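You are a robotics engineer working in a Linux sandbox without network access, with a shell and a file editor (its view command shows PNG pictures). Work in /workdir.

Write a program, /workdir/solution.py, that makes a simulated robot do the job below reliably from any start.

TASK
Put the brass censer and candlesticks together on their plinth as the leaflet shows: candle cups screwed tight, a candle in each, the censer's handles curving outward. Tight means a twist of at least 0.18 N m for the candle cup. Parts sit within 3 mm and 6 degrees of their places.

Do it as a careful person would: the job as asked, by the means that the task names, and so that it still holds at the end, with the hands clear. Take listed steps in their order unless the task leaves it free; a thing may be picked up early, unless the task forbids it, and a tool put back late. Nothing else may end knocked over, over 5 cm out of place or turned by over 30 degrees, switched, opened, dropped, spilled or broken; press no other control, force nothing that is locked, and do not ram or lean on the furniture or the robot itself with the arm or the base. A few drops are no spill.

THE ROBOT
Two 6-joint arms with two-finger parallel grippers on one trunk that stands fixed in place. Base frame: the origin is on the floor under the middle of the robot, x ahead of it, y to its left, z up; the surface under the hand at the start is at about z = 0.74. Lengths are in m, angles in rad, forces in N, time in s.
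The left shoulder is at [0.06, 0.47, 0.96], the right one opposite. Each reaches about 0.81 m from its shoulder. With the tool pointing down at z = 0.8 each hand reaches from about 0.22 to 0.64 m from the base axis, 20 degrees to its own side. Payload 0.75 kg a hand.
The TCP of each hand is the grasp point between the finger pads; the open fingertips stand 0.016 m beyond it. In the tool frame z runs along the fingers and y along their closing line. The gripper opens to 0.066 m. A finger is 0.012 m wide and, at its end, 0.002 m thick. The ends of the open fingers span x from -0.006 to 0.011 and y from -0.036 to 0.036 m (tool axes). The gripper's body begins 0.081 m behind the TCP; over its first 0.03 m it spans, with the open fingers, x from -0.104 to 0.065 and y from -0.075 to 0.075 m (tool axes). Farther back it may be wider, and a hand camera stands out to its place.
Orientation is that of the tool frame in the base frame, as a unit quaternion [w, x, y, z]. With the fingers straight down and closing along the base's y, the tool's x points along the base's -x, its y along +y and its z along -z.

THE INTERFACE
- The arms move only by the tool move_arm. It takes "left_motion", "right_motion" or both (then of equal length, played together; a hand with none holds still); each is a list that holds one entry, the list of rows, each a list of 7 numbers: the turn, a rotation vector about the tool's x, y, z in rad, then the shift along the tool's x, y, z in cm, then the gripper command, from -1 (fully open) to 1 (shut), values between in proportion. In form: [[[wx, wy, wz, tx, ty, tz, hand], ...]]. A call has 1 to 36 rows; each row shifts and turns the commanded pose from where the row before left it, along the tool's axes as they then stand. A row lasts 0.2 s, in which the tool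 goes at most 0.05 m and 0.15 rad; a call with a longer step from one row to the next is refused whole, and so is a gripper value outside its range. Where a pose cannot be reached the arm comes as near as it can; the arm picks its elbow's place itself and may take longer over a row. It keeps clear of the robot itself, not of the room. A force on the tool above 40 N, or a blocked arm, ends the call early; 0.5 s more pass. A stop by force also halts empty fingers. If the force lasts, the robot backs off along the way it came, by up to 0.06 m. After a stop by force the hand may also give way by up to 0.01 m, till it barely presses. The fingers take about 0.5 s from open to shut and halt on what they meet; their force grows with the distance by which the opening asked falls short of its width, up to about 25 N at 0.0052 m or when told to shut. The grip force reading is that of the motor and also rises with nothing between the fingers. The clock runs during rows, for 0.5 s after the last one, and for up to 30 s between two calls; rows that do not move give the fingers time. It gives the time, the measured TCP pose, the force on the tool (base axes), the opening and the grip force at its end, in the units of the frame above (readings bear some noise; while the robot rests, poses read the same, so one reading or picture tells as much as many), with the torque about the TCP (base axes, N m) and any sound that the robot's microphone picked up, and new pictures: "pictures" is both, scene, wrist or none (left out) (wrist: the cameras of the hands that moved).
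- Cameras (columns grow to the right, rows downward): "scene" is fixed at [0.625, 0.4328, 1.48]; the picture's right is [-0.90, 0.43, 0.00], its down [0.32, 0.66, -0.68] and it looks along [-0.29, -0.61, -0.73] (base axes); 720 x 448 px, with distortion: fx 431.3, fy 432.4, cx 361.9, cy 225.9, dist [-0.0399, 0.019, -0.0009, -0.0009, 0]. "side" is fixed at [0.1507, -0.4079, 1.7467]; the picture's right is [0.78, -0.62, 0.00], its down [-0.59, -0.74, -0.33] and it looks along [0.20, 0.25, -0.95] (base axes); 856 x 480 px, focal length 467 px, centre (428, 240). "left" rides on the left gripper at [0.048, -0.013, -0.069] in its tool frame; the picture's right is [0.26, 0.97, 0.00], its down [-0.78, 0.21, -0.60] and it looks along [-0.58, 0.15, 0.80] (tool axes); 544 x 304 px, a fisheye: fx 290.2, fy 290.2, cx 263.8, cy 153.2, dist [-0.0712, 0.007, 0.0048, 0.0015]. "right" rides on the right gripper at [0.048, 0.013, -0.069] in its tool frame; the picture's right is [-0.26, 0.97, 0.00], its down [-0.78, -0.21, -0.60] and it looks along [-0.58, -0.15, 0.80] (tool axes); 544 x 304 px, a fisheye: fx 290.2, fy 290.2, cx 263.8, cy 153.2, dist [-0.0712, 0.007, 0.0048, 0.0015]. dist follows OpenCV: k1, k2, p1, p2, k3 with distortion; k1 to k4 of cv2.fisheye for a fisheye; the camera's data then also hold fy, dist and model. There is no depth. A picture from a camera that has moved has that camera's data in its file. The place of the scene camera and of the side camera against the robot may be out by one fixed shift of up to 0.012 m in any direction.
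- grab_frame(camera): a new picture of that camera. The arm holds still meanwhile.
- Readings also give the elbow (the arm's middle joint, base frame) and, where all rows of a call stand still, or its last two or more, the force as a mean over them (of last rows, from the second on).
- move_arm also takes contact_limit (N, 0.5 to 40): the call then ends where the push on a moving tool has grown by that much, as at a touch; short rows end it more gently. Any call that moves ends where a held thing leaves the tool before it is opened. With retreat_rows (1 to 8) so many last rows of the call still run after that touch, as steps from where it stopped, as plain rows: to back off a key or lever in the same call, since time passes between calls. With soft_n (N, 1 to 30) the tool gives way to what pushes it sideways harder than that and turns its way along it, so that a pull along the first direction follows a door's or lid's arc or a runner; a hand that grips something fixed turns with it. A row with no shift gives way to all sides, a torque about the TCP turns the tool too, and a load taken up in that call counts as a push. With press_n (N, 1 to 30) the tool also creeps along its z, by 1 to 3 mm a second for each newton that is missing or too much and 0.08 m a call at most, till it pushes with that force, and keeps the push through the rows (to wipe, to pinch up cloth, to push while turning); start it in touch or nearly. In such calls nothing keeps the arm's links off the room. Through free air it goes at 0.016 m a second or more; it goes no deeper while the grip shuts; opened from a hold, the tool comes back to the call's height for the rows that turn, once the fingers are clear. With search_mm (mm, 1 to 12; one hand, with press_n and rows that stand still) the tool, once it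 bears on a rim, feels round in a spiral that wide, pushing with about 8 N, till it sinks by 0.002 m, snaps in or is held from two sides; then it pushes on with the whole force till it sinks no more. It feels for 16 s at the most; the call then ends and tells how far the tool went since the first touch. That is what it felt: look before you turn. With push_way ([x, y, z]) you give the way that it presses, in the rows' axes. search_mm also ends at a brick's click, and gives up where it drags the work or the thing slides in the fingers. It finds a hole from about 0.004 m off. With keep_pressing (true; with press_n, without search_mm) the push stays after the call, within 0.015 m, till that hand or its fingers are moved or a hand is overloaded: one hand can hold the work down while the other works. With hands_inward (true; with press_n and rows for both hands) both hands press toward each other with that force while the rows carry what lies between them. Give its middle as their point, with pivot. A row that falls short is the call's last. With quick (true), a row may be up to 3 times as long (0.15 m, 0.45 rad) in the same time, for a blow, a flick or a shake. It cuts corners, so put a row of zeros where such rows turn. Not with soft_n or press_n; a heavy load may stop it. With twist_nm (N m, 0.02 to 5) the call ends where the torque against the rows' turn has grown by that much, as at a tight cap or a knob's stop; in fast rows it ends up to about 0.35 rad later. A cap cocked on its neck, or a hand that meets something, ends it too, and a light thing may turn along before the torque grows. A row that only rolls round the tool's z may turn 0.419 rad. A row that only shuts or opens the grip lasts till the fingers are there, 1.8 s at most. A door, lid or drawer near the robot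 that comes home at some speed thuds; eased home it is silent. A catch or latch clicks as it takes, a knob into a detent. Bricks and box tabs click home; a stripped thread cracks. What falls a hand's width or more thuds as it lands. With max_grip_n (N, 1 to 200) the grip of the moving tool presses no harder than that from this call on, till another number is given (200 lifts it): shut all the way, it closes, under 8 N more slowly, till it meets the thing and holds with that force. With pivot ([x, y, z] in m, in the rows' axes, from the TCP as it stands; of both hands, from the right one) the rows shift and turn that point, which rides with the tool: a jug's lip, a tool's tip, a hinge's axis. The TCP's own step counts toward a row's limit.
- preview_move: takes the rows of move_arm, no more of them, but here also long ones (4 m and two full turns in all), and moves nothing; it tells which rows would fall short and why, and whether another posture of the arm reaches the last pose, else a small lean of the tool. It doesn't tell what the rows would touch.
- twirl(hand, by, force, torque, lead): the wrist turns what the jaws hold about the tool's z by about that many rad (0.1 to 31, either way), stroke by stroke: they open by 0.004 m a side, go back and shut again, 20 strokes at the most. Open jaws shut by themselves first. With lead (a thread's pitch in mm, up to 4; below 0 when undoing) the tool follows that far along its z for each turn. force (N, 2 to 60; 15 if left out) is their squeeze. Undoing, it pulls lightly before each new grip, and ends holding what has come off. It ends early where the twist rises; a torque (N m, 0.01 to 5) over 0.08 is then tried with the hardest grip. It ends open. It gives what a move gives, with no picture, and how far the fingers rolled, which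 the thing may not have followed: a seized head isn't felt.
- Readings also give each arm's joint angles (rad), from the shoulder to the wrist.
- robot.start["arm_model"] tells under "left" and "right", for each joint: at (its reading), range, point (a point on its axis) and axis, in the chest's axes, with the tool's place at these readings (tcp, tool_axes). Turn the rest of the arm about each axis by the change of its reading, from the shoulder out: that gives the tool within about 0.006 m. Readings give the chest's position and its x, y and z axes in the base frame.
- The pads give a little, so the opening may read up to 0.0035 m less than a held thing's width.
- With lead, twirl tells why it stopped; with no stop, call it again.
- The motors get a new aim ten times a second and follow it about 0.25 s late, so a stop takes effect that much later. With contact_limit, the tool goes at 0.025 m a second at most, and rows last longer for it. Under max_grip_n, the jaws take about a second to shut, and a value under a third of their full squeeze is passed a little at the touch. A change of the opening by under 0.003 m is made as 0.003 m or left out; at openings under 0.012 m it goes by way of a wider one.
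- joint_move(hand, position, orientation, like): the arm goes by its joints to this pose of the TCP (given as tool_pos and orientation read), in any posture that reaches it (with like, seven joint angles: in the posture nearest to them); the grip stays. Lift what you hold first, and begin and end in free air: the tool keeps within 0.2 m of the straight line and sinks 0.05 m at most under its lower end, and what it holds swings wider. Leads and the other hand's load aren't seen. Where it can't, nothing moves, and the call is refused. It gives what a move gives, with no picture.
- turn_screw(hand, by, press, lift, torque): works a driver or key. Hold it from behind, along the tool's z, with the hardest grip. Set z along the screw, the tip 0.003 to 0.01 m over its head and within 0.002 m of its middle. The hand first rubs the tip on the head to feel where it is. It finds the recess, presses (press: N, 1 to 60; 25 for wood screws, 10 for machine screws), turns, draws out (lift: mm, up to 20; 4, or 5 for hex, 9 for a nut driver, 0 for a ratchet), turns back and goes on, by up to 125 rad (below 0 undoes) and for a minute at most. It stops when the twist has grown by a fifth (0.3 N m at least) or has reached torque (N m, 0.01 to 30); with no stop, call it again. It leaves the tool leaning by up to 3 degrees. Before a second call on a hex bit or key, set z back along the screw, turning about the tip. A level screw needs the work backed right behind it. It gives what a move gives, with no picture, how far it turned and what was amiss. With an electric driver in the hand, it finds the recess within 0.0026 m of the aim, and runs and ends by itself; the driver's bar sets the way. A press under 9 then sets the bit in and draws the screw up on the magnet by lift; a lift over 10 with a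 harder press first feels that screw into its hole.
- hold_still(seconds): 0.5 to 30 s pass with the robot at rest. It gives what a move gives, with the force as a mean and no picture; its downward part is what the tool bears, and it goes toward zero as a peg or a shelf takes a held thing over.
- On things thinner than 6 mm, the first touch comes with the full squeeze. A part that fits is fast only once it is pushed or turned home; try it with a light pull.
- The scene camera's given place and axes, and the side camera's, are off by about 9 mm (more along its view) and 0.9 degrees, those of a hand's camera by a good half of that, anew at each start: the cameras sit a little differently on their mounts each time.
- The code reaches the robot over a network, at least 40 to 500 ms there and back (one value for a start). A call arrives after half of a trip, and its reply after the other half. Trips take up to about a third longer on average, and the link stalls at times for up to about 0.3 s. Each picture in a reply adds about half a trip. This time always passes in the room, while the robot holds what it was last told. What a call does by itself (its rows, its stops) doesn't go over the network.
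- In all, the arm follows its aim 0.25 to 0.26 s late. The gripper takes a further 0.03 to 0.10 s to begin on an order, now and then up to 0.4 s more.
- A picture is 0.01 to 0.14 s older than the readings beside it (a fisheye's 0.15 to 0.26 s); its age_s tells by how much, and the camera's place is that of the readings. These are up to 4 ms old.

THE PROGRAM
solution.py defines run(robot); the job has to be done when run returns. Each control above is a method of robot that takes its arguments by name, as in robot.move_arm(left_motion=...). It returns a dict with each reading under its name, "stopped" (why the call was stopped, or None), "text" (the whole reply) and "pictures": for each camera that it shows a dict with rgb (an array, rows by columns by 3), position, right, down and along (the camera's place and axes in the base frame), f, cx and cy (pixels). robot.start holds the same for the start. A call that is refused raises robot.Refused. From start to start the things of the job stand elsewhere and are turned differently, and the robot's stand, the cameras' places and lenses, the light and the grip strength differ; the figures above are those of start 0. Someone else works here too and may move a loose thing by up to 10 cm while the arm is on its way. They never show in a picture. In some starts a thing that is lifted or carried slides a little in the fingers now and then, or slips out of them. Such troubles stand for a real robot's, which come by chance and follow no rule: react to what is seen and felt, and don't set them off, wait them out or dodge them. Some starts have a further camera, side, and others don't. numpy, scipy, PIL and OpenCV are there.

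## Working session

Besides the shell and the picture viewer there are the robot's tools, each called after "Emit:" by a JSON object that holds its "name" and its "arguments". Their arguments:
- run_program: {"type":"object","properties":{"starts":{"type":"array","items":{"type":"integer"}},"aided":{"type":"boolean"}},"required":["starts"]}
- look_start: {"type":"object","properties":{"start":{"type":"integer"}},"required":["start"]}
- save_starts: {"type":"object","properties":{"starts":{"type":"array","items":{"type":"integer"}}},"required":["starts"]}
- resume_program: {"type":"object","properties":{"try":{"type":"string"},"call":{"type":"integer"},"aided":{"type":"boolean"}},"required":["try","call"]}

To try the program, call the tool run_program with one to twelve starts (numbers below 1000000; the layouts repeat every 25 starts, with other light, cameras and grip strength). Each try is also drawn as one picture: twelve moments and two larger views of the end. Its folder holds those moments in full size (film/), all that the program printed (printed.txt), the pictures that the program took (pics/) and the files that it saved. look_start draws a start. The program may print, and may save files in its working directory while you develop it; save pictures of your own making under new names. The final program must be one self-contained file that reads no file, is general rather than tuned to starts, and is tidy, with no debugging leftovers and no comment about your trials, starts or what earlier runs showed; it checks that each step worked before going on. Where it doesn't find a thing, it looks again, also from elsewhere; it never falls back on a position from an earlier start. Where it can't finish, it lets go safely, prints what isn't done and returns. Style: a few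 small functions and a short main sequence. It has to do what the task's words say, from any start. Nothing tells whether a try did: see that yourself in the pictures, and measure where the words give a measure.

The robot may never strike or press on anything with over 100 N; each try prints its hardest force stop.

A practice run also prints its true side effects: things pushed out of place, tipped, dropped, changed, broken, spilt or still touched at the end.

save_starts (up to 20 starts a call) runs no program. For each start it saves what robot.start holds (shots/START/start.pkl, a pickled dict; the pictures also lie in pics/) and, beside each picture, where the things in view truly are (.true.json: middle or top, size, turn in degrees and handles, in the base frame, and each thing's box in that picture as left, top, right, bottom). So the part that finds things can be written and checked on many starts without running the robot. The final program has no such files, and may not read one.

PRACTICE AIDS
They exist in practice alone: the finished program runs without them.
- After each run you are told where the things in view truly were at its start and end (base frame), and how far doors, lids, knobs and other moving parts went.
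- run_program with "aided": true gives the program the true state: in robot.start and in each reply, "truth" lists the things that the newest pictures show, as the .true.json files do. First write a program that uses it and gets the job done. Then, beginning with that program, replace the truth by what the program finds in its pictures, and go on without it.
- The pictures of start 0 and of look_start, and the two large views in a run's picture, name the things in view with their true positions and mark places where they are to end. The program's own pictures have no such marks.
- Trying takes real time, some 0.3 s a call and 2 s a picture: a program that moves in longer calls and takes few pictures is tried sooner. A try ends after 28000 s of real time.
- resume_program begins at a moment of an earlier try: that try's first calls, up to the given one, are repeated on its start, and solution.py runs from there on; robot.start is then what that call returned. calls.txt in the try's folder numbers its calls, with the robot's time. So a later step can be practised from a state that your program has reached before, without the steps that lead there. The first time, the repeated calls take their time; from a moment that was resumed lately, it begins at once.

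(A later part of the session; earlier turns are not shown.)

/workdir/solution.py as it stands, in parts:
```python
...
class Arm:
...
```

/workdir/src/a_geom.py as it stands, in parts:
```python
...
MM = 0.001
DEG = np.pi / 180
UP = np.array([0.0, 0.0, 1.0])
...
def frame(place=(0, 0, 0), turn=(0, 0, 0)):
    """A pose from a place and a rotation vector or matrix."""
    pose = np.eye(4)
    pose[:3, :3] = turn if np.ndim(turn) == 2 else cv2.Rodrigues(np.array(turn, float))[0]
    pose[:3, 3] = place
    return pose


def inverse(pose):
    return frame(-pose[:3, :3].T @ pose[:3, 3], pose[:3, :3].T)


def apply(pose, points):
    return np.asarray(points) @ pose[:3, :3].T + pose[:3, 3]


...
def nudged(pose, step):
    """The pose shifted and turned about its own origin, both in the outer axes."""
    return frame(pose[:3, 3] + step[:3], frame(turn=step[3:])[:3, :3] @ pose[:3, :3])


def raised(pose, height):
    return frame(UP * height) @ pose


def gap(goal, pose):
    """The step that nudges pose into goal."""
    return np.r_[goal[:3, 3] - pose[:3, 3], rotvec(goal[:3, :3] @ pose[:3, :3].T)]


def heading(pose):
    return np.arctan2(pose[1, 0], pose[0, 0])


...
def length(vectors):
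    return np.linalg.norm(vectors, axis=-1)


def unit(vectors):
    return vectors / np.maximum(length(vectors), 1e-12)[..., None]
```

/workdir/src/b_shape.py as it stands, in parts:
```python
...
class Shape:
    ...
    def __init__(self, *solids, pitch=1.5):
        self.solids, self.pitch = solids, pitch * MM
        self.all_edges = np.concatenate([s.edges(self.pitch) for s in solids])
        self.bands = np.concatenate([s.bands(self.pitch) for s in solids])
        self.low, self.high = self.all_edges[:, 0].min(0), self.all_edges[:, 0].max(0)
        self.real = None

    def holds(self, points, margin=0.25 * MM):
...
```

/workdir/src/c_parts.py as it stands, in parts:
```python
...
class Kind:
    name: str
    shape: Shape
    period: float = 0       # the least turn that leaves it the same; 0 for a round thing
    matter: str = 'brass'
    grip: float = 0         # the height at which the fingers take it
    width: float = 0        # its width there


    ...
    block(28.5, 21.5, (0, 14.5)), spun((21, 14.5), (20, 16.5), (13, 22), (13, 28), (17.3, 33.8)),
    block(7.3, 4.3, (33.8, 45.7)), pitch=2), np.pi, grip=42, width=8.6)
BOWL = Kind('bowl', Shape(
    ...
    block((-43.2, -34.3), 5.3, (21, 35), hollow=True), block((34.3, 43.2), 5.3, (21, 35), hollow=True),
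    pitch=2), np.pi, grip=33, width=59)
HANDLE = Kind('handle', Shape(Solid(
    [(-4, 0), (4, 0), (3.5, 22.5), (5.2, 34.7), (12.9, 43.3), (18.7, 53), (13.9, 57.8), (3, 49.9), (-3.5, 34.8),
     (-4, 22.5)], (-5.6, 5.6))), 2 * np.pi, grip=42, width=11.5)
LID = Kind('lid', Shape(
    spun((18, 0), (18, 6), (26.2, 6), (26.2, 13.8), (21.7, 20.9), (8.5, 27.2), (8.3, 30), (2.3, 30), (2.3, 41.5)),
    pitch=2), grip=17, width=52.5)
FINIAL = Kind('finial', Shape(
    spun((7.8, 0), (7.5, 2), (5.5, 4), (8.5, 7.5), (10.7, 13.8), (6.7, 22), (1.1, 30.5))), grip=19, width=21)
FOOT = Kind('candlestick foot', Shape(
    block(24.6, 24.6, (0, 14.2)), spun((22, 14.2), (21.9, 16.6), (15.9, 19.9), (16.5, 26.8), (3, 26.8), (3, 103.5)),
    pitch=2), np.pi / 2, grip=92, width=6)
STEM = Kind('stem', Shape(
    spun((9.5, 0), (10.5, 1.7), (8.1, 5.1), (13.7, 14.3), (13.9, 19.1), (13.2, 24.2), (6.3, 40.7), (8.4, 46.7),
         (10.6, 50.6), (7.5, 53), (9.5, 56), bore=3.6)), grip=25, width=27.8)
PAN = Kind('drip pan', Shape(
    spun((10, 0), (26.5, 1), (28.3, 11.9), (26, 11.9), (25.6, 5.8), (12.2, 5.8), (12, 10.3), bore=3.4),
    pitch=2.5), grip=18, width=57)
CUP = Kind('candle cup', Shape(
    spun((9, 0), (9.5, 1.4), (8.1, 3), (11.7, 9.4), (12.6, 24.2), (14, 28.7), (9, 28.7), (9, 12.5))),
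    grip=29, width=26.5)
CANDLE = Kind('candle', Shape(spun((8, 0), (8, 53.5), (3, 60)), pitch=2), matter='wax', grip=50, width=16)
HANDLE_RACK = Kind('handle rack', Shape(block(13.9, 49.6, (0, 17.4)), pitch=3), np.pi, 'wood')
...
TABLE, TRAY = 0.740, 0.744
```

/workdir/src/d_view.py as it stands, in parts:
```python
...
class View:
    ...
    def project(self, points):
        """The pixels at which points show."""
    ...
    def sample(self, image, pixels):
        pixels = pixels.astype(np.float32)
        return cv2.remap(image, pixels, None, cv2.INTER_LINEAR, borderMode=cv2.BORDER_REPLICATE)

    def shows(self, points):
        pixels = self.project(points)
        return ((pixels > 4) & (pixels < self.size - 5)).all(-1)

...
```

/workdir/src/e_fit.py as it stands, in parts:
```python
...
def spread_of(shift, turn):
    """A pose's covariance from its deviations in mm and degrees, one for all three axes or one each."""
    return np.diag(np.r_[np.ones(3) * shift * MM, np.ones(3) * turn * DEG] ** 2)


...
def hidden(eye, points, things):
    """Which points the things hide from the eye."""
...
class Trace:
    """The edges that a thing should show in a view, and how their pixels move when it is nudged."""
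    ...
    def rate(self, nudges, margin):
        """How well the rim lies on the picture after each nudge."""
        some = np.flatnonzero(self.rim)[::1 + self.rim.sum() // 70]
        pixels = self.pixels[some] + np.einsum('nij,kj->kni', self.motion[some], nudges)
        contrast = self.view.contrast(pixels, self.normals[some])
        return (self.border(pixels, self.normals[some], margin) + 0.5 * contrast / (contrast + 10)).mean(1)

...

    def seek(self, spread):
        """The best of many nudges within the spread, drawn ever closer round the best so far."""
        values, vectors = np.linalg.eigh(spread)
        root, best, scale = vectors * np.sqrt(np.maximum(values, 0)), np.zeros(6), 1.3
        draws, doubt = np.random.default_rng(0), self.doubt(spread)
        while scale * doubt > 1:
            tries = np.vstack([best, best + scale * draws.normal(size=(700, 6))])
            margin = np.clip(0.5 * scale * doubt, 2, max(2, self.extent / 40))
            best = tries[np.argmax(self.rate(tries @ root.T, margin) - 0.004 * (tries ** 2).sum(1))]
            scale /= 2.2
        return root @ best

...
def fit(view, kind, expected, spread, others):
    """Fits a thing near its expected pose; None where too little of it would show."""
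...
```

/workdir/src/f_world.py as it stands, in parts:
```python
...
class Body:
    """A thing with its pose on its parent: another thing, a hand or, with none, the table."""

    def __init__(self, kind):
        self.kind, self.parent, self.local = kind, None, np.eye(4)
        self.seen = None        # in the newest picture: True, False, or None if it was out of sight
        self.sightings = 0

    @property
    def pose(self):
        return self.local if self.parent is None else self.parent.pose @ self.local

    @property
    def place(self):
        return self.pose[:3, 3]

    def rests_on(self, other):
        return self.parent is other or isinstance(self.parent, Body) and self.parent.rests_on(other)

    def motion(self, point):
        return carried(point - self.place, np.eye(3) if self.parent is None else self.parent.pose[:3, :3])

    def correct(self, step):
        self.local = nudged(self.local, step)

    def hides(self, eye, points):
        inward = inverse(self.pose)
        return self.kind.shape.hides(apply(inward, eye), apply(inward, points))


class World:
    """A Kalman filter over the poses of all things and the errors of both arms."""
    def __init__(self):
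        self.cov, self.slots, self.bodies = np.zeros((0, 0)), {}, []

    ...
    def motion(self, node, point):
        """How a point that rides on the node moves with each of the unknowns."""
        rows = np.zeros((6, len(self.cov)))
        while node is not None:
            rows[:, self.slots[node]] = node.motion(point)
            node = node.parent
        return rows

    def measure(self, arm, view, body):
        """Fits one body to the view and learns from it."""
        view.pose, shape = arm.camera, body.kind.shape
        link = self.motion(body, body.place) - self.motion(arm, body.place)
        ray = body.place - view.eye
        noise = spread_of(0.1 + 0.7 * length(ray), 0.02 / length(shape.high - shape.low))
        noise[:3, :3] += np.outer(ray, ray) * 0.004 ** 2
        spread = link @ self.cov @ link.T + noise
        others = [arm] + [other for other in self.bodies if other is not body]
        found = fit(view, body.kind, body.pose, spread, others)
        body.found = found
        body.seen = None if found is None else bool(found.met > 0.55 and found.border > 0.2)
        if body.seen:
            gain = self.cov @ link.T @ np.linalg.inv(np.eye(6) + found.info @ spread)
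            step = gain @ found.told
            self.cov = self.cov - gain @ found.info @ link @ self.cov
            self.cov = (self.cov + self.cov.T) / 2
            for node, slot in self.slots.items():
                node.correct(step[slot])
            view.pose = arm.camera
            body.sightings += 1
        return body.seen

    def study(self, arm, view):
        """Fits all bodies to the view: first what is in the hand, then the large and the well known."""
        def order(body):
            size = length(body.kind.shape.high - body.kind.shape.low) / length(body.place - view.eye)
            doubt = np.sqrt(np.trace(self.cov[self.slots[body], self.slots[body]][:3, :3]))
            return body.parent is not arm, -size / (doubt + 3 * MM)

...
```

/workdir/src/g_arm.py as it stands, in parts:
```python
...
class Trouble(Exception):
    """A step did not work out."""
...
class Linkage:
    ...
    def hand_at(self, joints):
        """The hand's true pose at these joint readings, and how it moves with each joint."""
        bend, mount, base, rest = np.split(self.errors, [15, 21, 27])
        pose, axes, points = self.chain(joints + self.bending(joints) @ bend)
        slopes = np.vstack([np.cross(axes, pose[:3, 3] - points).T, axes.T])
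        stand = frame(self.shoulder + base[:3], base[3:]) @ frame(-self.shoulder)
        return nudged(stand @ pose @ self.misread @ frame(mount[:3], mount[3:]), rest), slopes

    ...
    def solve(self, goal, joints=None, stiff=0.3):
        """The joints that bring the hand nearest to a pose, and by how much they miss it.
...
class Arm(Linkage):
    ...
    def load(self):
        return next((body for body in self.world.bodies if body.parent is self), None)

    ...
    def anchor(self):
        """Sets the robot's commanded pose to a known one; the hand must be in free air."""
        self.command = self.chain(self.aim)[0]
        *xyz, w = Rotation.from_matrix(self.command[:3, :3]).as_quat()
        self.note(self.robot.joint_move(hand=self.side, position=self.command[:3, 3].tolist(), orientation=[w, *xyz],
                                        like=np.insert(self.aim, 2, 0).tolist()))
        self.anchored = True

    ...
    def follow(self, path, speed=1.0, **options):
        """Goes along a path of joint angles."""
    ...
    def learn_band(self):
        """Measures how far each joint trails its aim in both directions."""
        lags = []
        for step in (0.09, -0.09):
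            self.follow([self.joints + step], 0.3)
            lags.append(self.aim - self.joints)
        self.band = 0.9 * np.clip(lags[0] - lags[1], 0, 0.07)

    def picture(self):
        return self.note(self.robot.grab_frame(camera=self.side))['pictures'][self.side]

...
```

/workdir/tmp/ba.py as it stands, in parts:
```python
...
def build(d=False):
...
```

View /workdir/tmp/a.png

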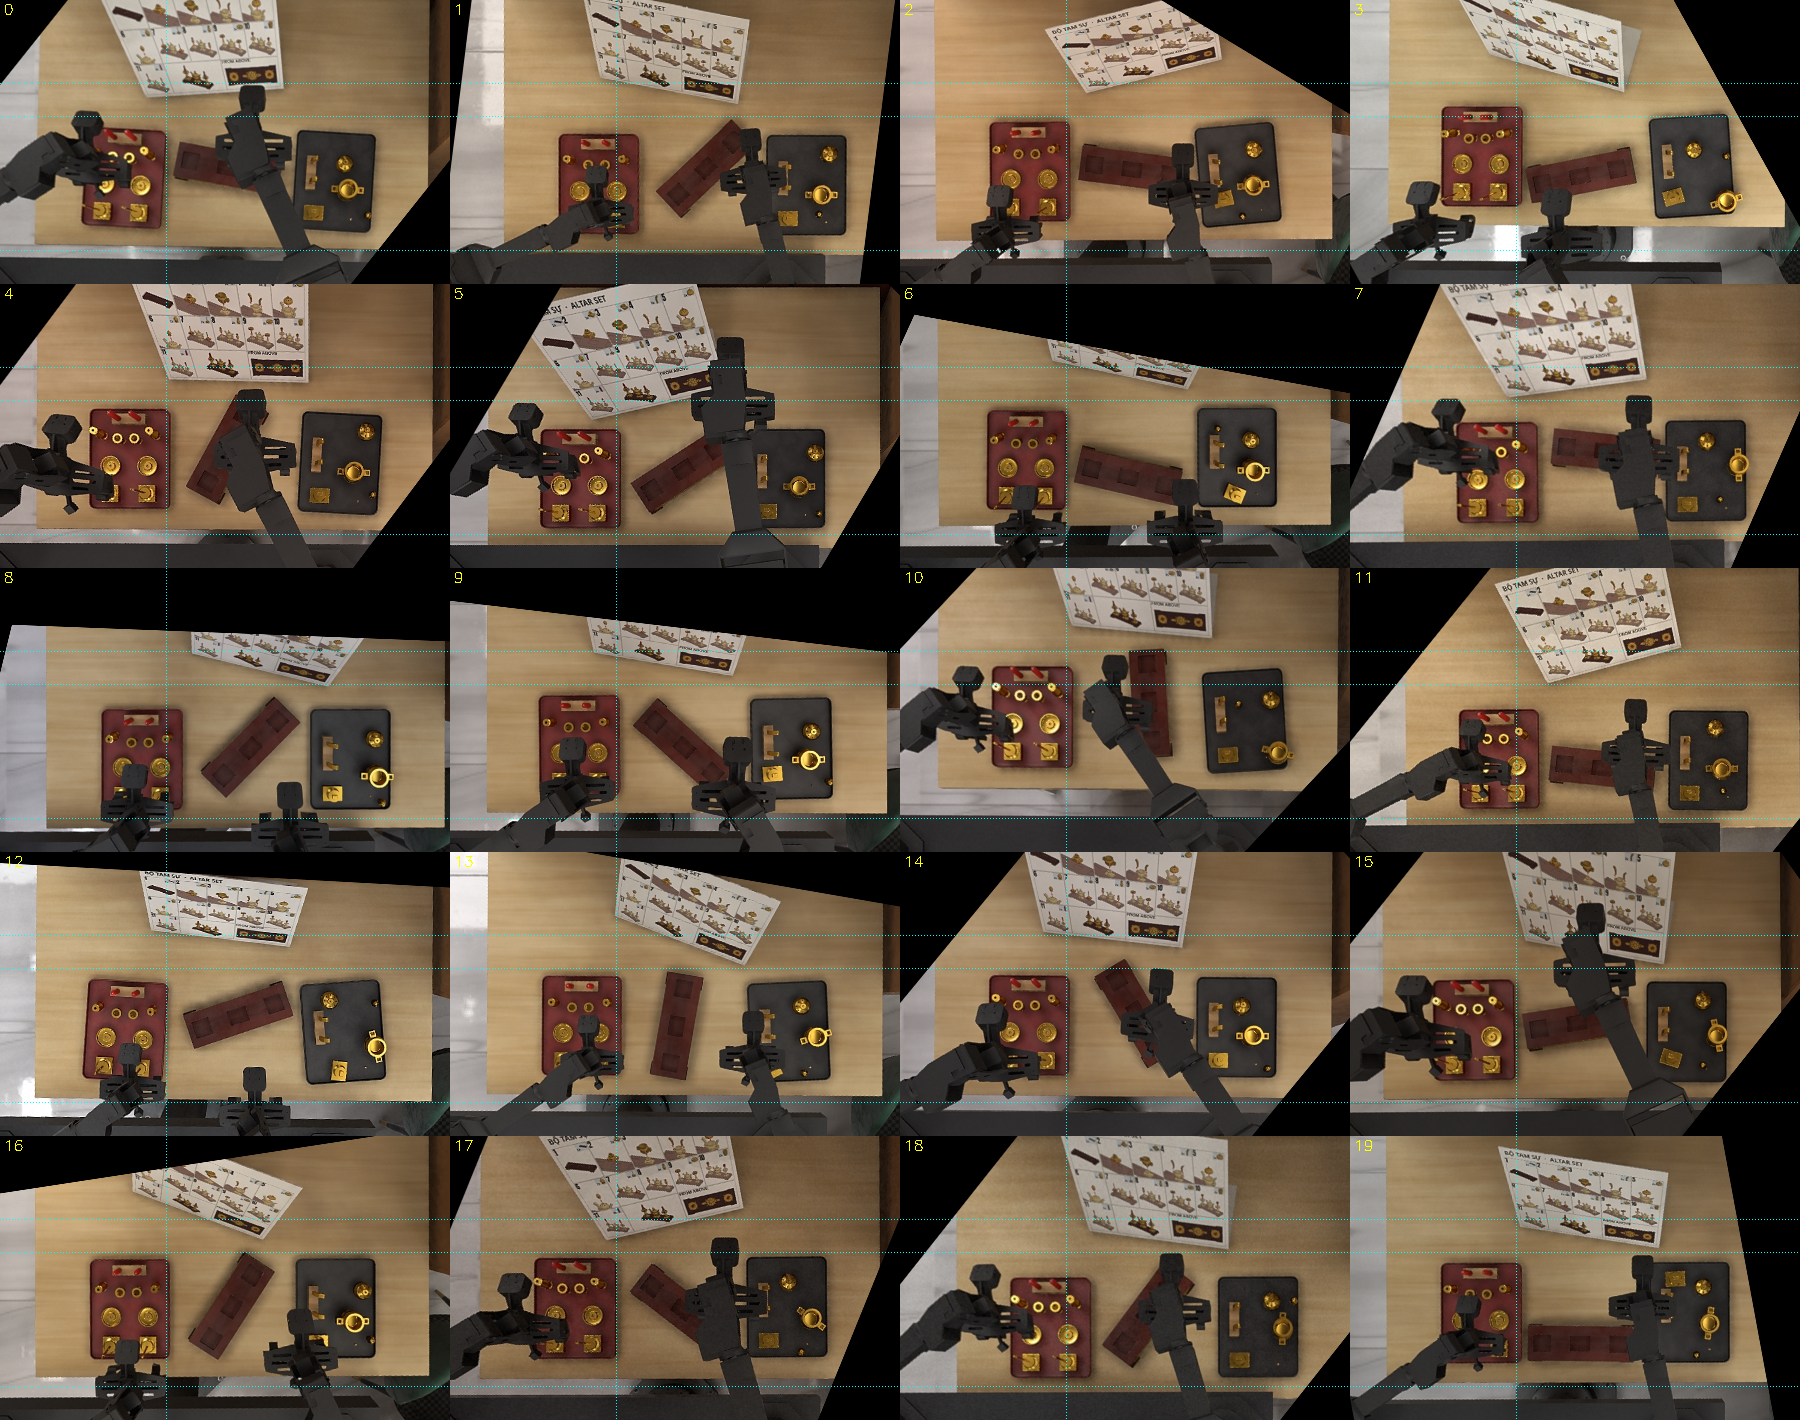

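```bash
cd /workdir; python - <<'E'
import re
s=open('src/b_shape.py').read()
s=s.replace("        self.real = None\n","        self.dots = np.unique(np.round(self.all_edges[:, 0] / (4 * MM)), axis=0, return_index=True)[1]\n        self.dots, self.real = self.all_edges[self.dots, 0], None\n",1)
open('src/b_shape.py','w').write(s)
s=open('src/c_parts.py').read()
for a,b in (("grip=42, width=8.6","grip=(0, 43), width=8.6"),("grip=33, width=59","grip=(0, 49), width=54"),("grip=42, width=11.5","grip=(3.5, 38), width=11.5"),
 ("grip=17, width=52.5","grip=(0, 39.5), width=4.6"),("grip=19, width=21","grip=(0, 15), width=21"),("grip=92, width=6","grip=(0, 70), width=6"),("grip=25, width=27.8","grip=(0, 19), width=27.8"),
 ("grip=18, width=57","grip=(0, 11), width=57"),("grip=29, width=26.5","grip=(0, 26), width=26.5"),("grip=50, width=16","grip=(0, 42), width=16"),
 ("    grip: float = 0         # the height at which the fingers take it\n","    grip: tuple = (0, 0)    # the x and z at which the fingers take it\n")):
    assert a in s,a
    s=s.replace(a,b)
open('src/c_parts.py','w').write(s)
s=open('src/e_fit.py').read()
s=s.replace("def seek(self, spread):","def seek(self, spread, count=700):").replace("size=(700, 6)","size=(count, 6)")
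open('src/e_fit.py','w').write(s)
s=open('src/f_world.py').read()
s=s.replace("        body.found = found\n","        body.found = found  # dbg\n")
a=s.index("        view.pose, shape = arm.camera"); b=s.index("        others = [arm]")
s=s[:a]+'''        view.pose = arm.camera
        link = self.motion(body, body.place) - self.motion(arm, body.place)
        ray = body.place - view.eye
        noise = spread_of(0.1 + 0.7 * length(ray), 0.02 / body.kind.shape.size)
        noise[:3, :3] += np.outer(ray, ray) * 0.004 ** 2
        spread = link @ self.cov @ link.T + noise
'''+s[b:]
s=s.replace("length(body.kind.shape.high - body.kind.shape.low) / length","body.kind.shape.size / length")
s=s.replace('''    def hides(self, eye, points):
        inward = inverse(self.pose)
        return self.kind''','''    @property
    def dots(self):
        return apply(self.pose, self.kind.shape.dots)

    def hides(self, eye, points):
        inward = inverse(self.pose)
        return self.kind''')
open('src/f_world.py','w').write(s)
s=open('src/b_shape.py').read()
s=s.replace("        self.dots = np.unique","        self.size, self.middle = length(self.high - self.low), (self.low + self.high) / 2\n        self.dots = np.unique")
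open('src/b_shape.py','w').write(s)
E
cat > src/h_travel.py <<'E'
# ---------------------------------------------------------------- keeping clear

def downward(place, bearing, pitch=0.0):
    """A hand pose whose camera looks toward the bearing, with the fingers swung out that way by the pitch."""
    return frame(place, UP * bearing) @ frame(turn=(0, np.pi - pitch, 0))


def hand_boxes(opening):
    """Boxes that hold the fingers, the gripper's body and its camera, as pairs of corners in the hand's frame."""
    fingers = np.array([[(-5, 0, 8), (11, 6, 16)], [(-8, 0, -2), (12, 11, 8)], [(-13, 0, -16), (15, 19, -2)],
                        [(-21, 0, -32), (17, 35, -16)], [(-27, 0, -81), (21, 42, -32)]]) * MM + [0, opening / 2, 0]
    rest = np.array([[(25, -35, -100), (68, 35, -55)], [(-45, -75, -160), (45, 75, -81)],
                     [(-104, -28, -160), (0, 28, -81)]]) * MM
    return np.concatenate([fingers, np.sort(fingers * [1, -1, 1], axis=1), rest])


class Room:
    """What the hand has to keep clear of: the things, the table, and the leaflet that leans back behind them."""

    def __init__(self, world, skip=None):
        standing = [body for body in world.bodies if body is not skip and not isinstance(body.parent, Arm)]
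        self.dots = np.concatenate([np.zeros((0, 3))] + [body.dots for body in standing])
        self.back = world.back = max(world.back, self.dots[:, 0].max(initial=0))

    def clearance(self, pose, boxes):
        """The least distance from these boxes of the hand to anything."""
        near = apply(inverse(pose), self.dots[length(self.dots[:, :2] - pose[:2, 3]) < 0.22])[:, None]
        things = length(np.maximum(np.maximum(boxes[:, 0] - near, near - boxes[:, 1]), 0)).min(initial=1)
        picks = np.indices((2, 2, 2)).reshape(3, -1).T
        x, _, z = apply(pose, boxes[:, picks, range(3)].reshape(-1, 3)).T
        leaflet = (self.back + 0.05 + 0.55 * (z - TABLE) - x).min()
        return min(things, leaflet, z.min() - TABLE + 8 * MM)


def travel(arm, joints):
    """Goes to a posture: straight up, across above all things, and straight down."""
    room, goal, boxes = Room(arm.world), arm.hand_at(joints)[0], hand_boxes(arm.opening)
    if arm.load:
        dots = apply(arm.load.local, arm.load.kind.shape.dots)
        boxes = np.concatenate([boxes, [[dots.min(0), dots.max(0)]]])
    for height in max(arm.place[2], goal[2, 3]) + np.arange(0, 0.2, 0.015):
        first, last = (arm.solve(raised(pose, height - pose[2, 3]), seed, 0.1)[0]
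                       for pose, seed in ((arm.pose, arm.joints), (goal, joints)))
        if min(room.clearance(arm.hand_at(q)[0], boxes) for q in np.linspace(first, last, 16)) > 0.022:
            break
    dbg('travel height %.3f' % height)
    for stop, speed in ((first, 0.7), (last, 1), (joints, 0.7)):
        if abs(stop - arm.joints).max() > 0.02 or stop is joints:
            if not arm.follow([stop], speed):
                raise Trouble(f'the {arm.side} arm was stopped: {arm.reply["stopped"]}')
        if not arm.anchored and stop is last:
            arm.anchor()


def look_at(arm, x, y, bearing, height=0.23):
    """Brings the camera over a place on the table, to look at it toward the bearing."""
    ahead = 0.45 * (height + 0.07) - 0.048
    pose = downward((x - ahead * np.cos(bearing), y - ahead * np.sin(bearing), TABLE + height), bearing)
    travel(arm, arm.solve(pose, stiff=0.1)[0])


E
cat > src/i_find.py <<'E'
# ---------------------------------------------------------------- finding things

def guesses(view, kind, level, others):
    """Rough poses, the likeliest first, at which a thing of this kind may stand in the view."""
    shape = kind.shape
    spacing, turn = max(0.014, shape.size / 5), 25 * DEG
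    ranges = (np.arange(*ends, spacing) for ends in ((0.17, 0.72), (-0.78, 0.36)))
    places = np.stack(np.meshgrid(*ranges, [level]), -1).reshape(-1, 3)
    places = places[view.shows(places + shape.middle) & (length(places - view.eye) < 0.48)]
    spread = spread_of(np.array([1, 1, 0]) * spacing / MM / 2.5, np.array([0, 0, 10 * bool(kind.period)]))
    rated = []
    for angle in np.arange(0, kind.period or turn, turn):
        core = apply(frame(turn=UP * angle), 0.6 * shape.dots[::1 + len(shape.dots) // 30] + 0.4 * shape.middle)
        if not len(places):
            break
        filled = view.sample(view.matter[kind.matter], view.project(places[:, None] + core)).mean(1)
        around = view.sample(view.matter[kind.matter], view.project(
            places[:, None] + 2.6 * (core - shape.middle) + shape.middle)).mean(1)
        rated += [(score, frame(place, UP * angle)) for score, place in zip(filled - 0.4 * around, places)
                  if score > 0.35]
    rated = [pose for _, pose in sorted(rated, key=lambda pair: -pair[0])]
    middles = np.array([apply(pose, shape.middle) for pose in rated]).reshape(-1, 3)
    taken = hidden(view.eye, middles + 0.2 * unit(middles - view.eye), others)
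    found = []
    for pose in [pose for pose, known in zip(rated, taken) if not known][:120]:
        trace = Trace(view, kind, pose, others, most=60)
        if trace.rim.sum() >= 12:
            nudge = trace.seek(spread, 150)
            found.append((trace.rate(nudge[None], 2.5)[0] * min(1, trace.extent / 120), nudged(pose, nudge)))
    return [pose for _, pose in sorted(found, key=lambda pair: -pair[0])]


def merit(view, kind, found):
    """How sure a fit is of a thing that stands free: its edges met, its material, and enough of it in sight."""
    if found is None:
        return 0
    dots = apply(found.pose, kind.shape.dots)
    whole = cv2.arcLength(cv2.convexHull(np.float32(view.project(dots))), True)
    return found.met * found.border * min(1, found.extent / (0.75 * whole))


def spot(arm, view, kind, level):
    """The best match of a kind in the view that is no known thing, with its merit."""
    world, best = arm.world, (0, None)
    others = [arm, *world.bodies]
    for pose in guesses(view, kind, level, others)[:5]:
        link = world.motion(arm, pose[:3, 3])
        spread = link @ world.cov @ link.T + spread_of(np.array([3, 3, 1]), np.array([0.3, 0.3, 4]))
        found = fit(view, kind, pose, spread, others)
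        if merit(view, kind, found) > best[0]:
            best = merit(view, kind, found), frame([*found.pose[:2, 3], level], UP * heading(found.pose))
            best += (found.pose,)
    return best


E
cat > src/z_harness.py <<'E'
import pickle, time, os, io, traceback
np.set_printoptions(suppress=True, linewidth=220, precision=2)
U = np.array([1e3, 1e3, 1e3, 57.3, 57.3, 57.3])
LOG, LOOKS, BASE = [], [0], [0]
def dbg(*a): print('[%d]' % (BASE[0] + len(LOG)), *a)
def short(b): return b.kind.name.split()[-1][:4]
class Spy:
    def __init__(s, robot): s.robot, s.start, s.Refused = robot, robot.start, robot.Refused
    def __getattr__(s, name):
        def call(**kw):
            r = getattr(s.robot, name)(**kw)
            LOG.append((name, kw, {k: v for k, v in r.items() if k != 'pictures'}))
            if r.get('stopped'): dbg('STOP', name, r['stopped'])
            if 'sound' in r and r['sound']: dbg('SOUND', r['sound'])
            return r
        return call
_study = World.study
def study(self, arm, view):
    before = arm.camera; n = BASE[0] + len(LOG)
    _study(self, arm, view)
    held = arm.load
    dbg('look', arm.side[0], (gap(arm.camera, before) * U).round(1), ' '.join('%s%s%d/%d' % (short(b), '+' if b.seen else '!', b.found.met * 100, b.found.border * 100) for b in self.bodies if b.seen is False or b.seen and (b.parent is not None or length(b.place - arm.place) < .09)))
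    ids = {b: i for i, b in enumerate(self.bodies)}
    pickle.dump(dict(n=n, side=arm.side, png=cv2.imencode('.png', view.lens['rgb'])[1], lens={k: v for k, v in view.lens.items() if k != 'rgb'}, camera=arm.camera, before=before, hand=arm.pose, width=arm.width,
        joints=arm.joints, slack=arm.slack, aim=arm.aim, errors=arm.errors, read=arm.read,
        bodies=[(b.kind.name, b.pose, b.seen, 'hand' if b.parent is arm else ids.get(b.parent), b.local) for b in self.bodies]), open('look_%04d.pkl' % n, 'wb'))
World.study = study
def _names(): return {id(v): k for k, v in globals().items() if isinstance(v, (Kind, type))}
def save_state(tag, state, robot):
    names = _names(); names[id(robot)] = 'robot'
    class P(pickle.Pickler):
        def persistent_id(s, o): return names.get(id(o))
    for a in state.arms: a.reply = {k: v for k, v in a.reply.items() if k != 'pictures'}
    P(open('state_%04d.pkl' % (BASE[0] + len(LOG)), 'wb')).dump(state); dbg('state saved', tag)
def load_state(data, robot):
    class Q(pickle.Unpickler):
        def persistent_load(s, k): return robot if k == 'robot' else globals()[k]
    return Q(io.BytesIO(data)).load()
def run(robot):
    t = time.time()
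    try: main(Spy(robot))
    except Exception: traceback.print_exc(file=__import__('sys').stdout)
    pickle.dump(({k: v for k, v in robot.start.items()}, LOG), open('log.pkl', 'wb')); print('real %.0f s, cpu %.0f s, calls %d' % (time.time() - t, time.process_time(), len(LOG)))
E
cat > build.py <<'E'
"""python build.py [experiment.py]: dev build; python build.py final: tidy build."""
import glob, re, sys
src = ''.join(open(f).read() for f in sorted(glob.glob('/workdir/src/[a-y]_*.py')))
arg = sys.argv[1] if len(sys.argv) > 1 else None
if arg == 'final':
    src = ''.join(l for l in src.splitlines(True) if not l.lstrip().startswith('dbg(') and not l.rstrip().endswith('# dbg')).rstrip() + '\n'
else:
    src += '\n' + (src.count('def run(') and 'main = run\n' or '') + open('/workdir/src/z_harness.py').read()
    if arg: src += open(arg).read()
compile(src, 'solution.py', 'exec')
open('/workdir/solution.py', 'w').write(src); print(len(src.splitlines()), 'lines')
E
sed -i 's/self.cov, self.slots, self.bodies = np.zeros((0, 0)), {}, \[\]/self.cov, self.slots, self.bodies = np.zeros((0, 0)), {}, []\n        self.back = 0.5         # the farthest x of any thing/' src/f_world.py
cat > tmp/e1.py <<'E'
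LOOK={'right':[(.36,-.2,0),(.44,-.2,80),(.48,-.22,-10),(.42,-.25,-80),(.40,-.53,-90),(.42,-.56,90),(.45,-.56,0),(.32,-.56,170)],
      'left':[(.40,-.06,-70),(.37,.1,0),(.44,.1,-90),(.51,.11,-10),(.43,.13,70),(.30,-.03,-120)]}
def main(robot):
    print(os.getcwd(),os.path.exists('/workdir/src/a_geom.py'))
    w=World();A=[Arm(robot,w,s) for s in('left','right')];out=[]
    for a in A: a.anchor()
    for a in A:
        look_at(a,.40,.3*(1 if a.side=='left' else -1.4),0);a.learn_band();print(a.band*1000)
    for a in A[::-1]:
        for x,y,b in LOOK[a.side]:
            look_at(a,x,y,b*DEG);p=a.picture();dbg(a.side,x,y,b,a.joints,(a.aim-a.joints)*1000)
            out.append((a.side,a.reply,a.slack))
        look_at(a,.40,.3*(1 if a.side=='left' else -1.4),0)
    pickle.dump(out,open('survey.pkl','wb'))
E
python build.py tmp/e1.py
```

```text
1040 lines
```

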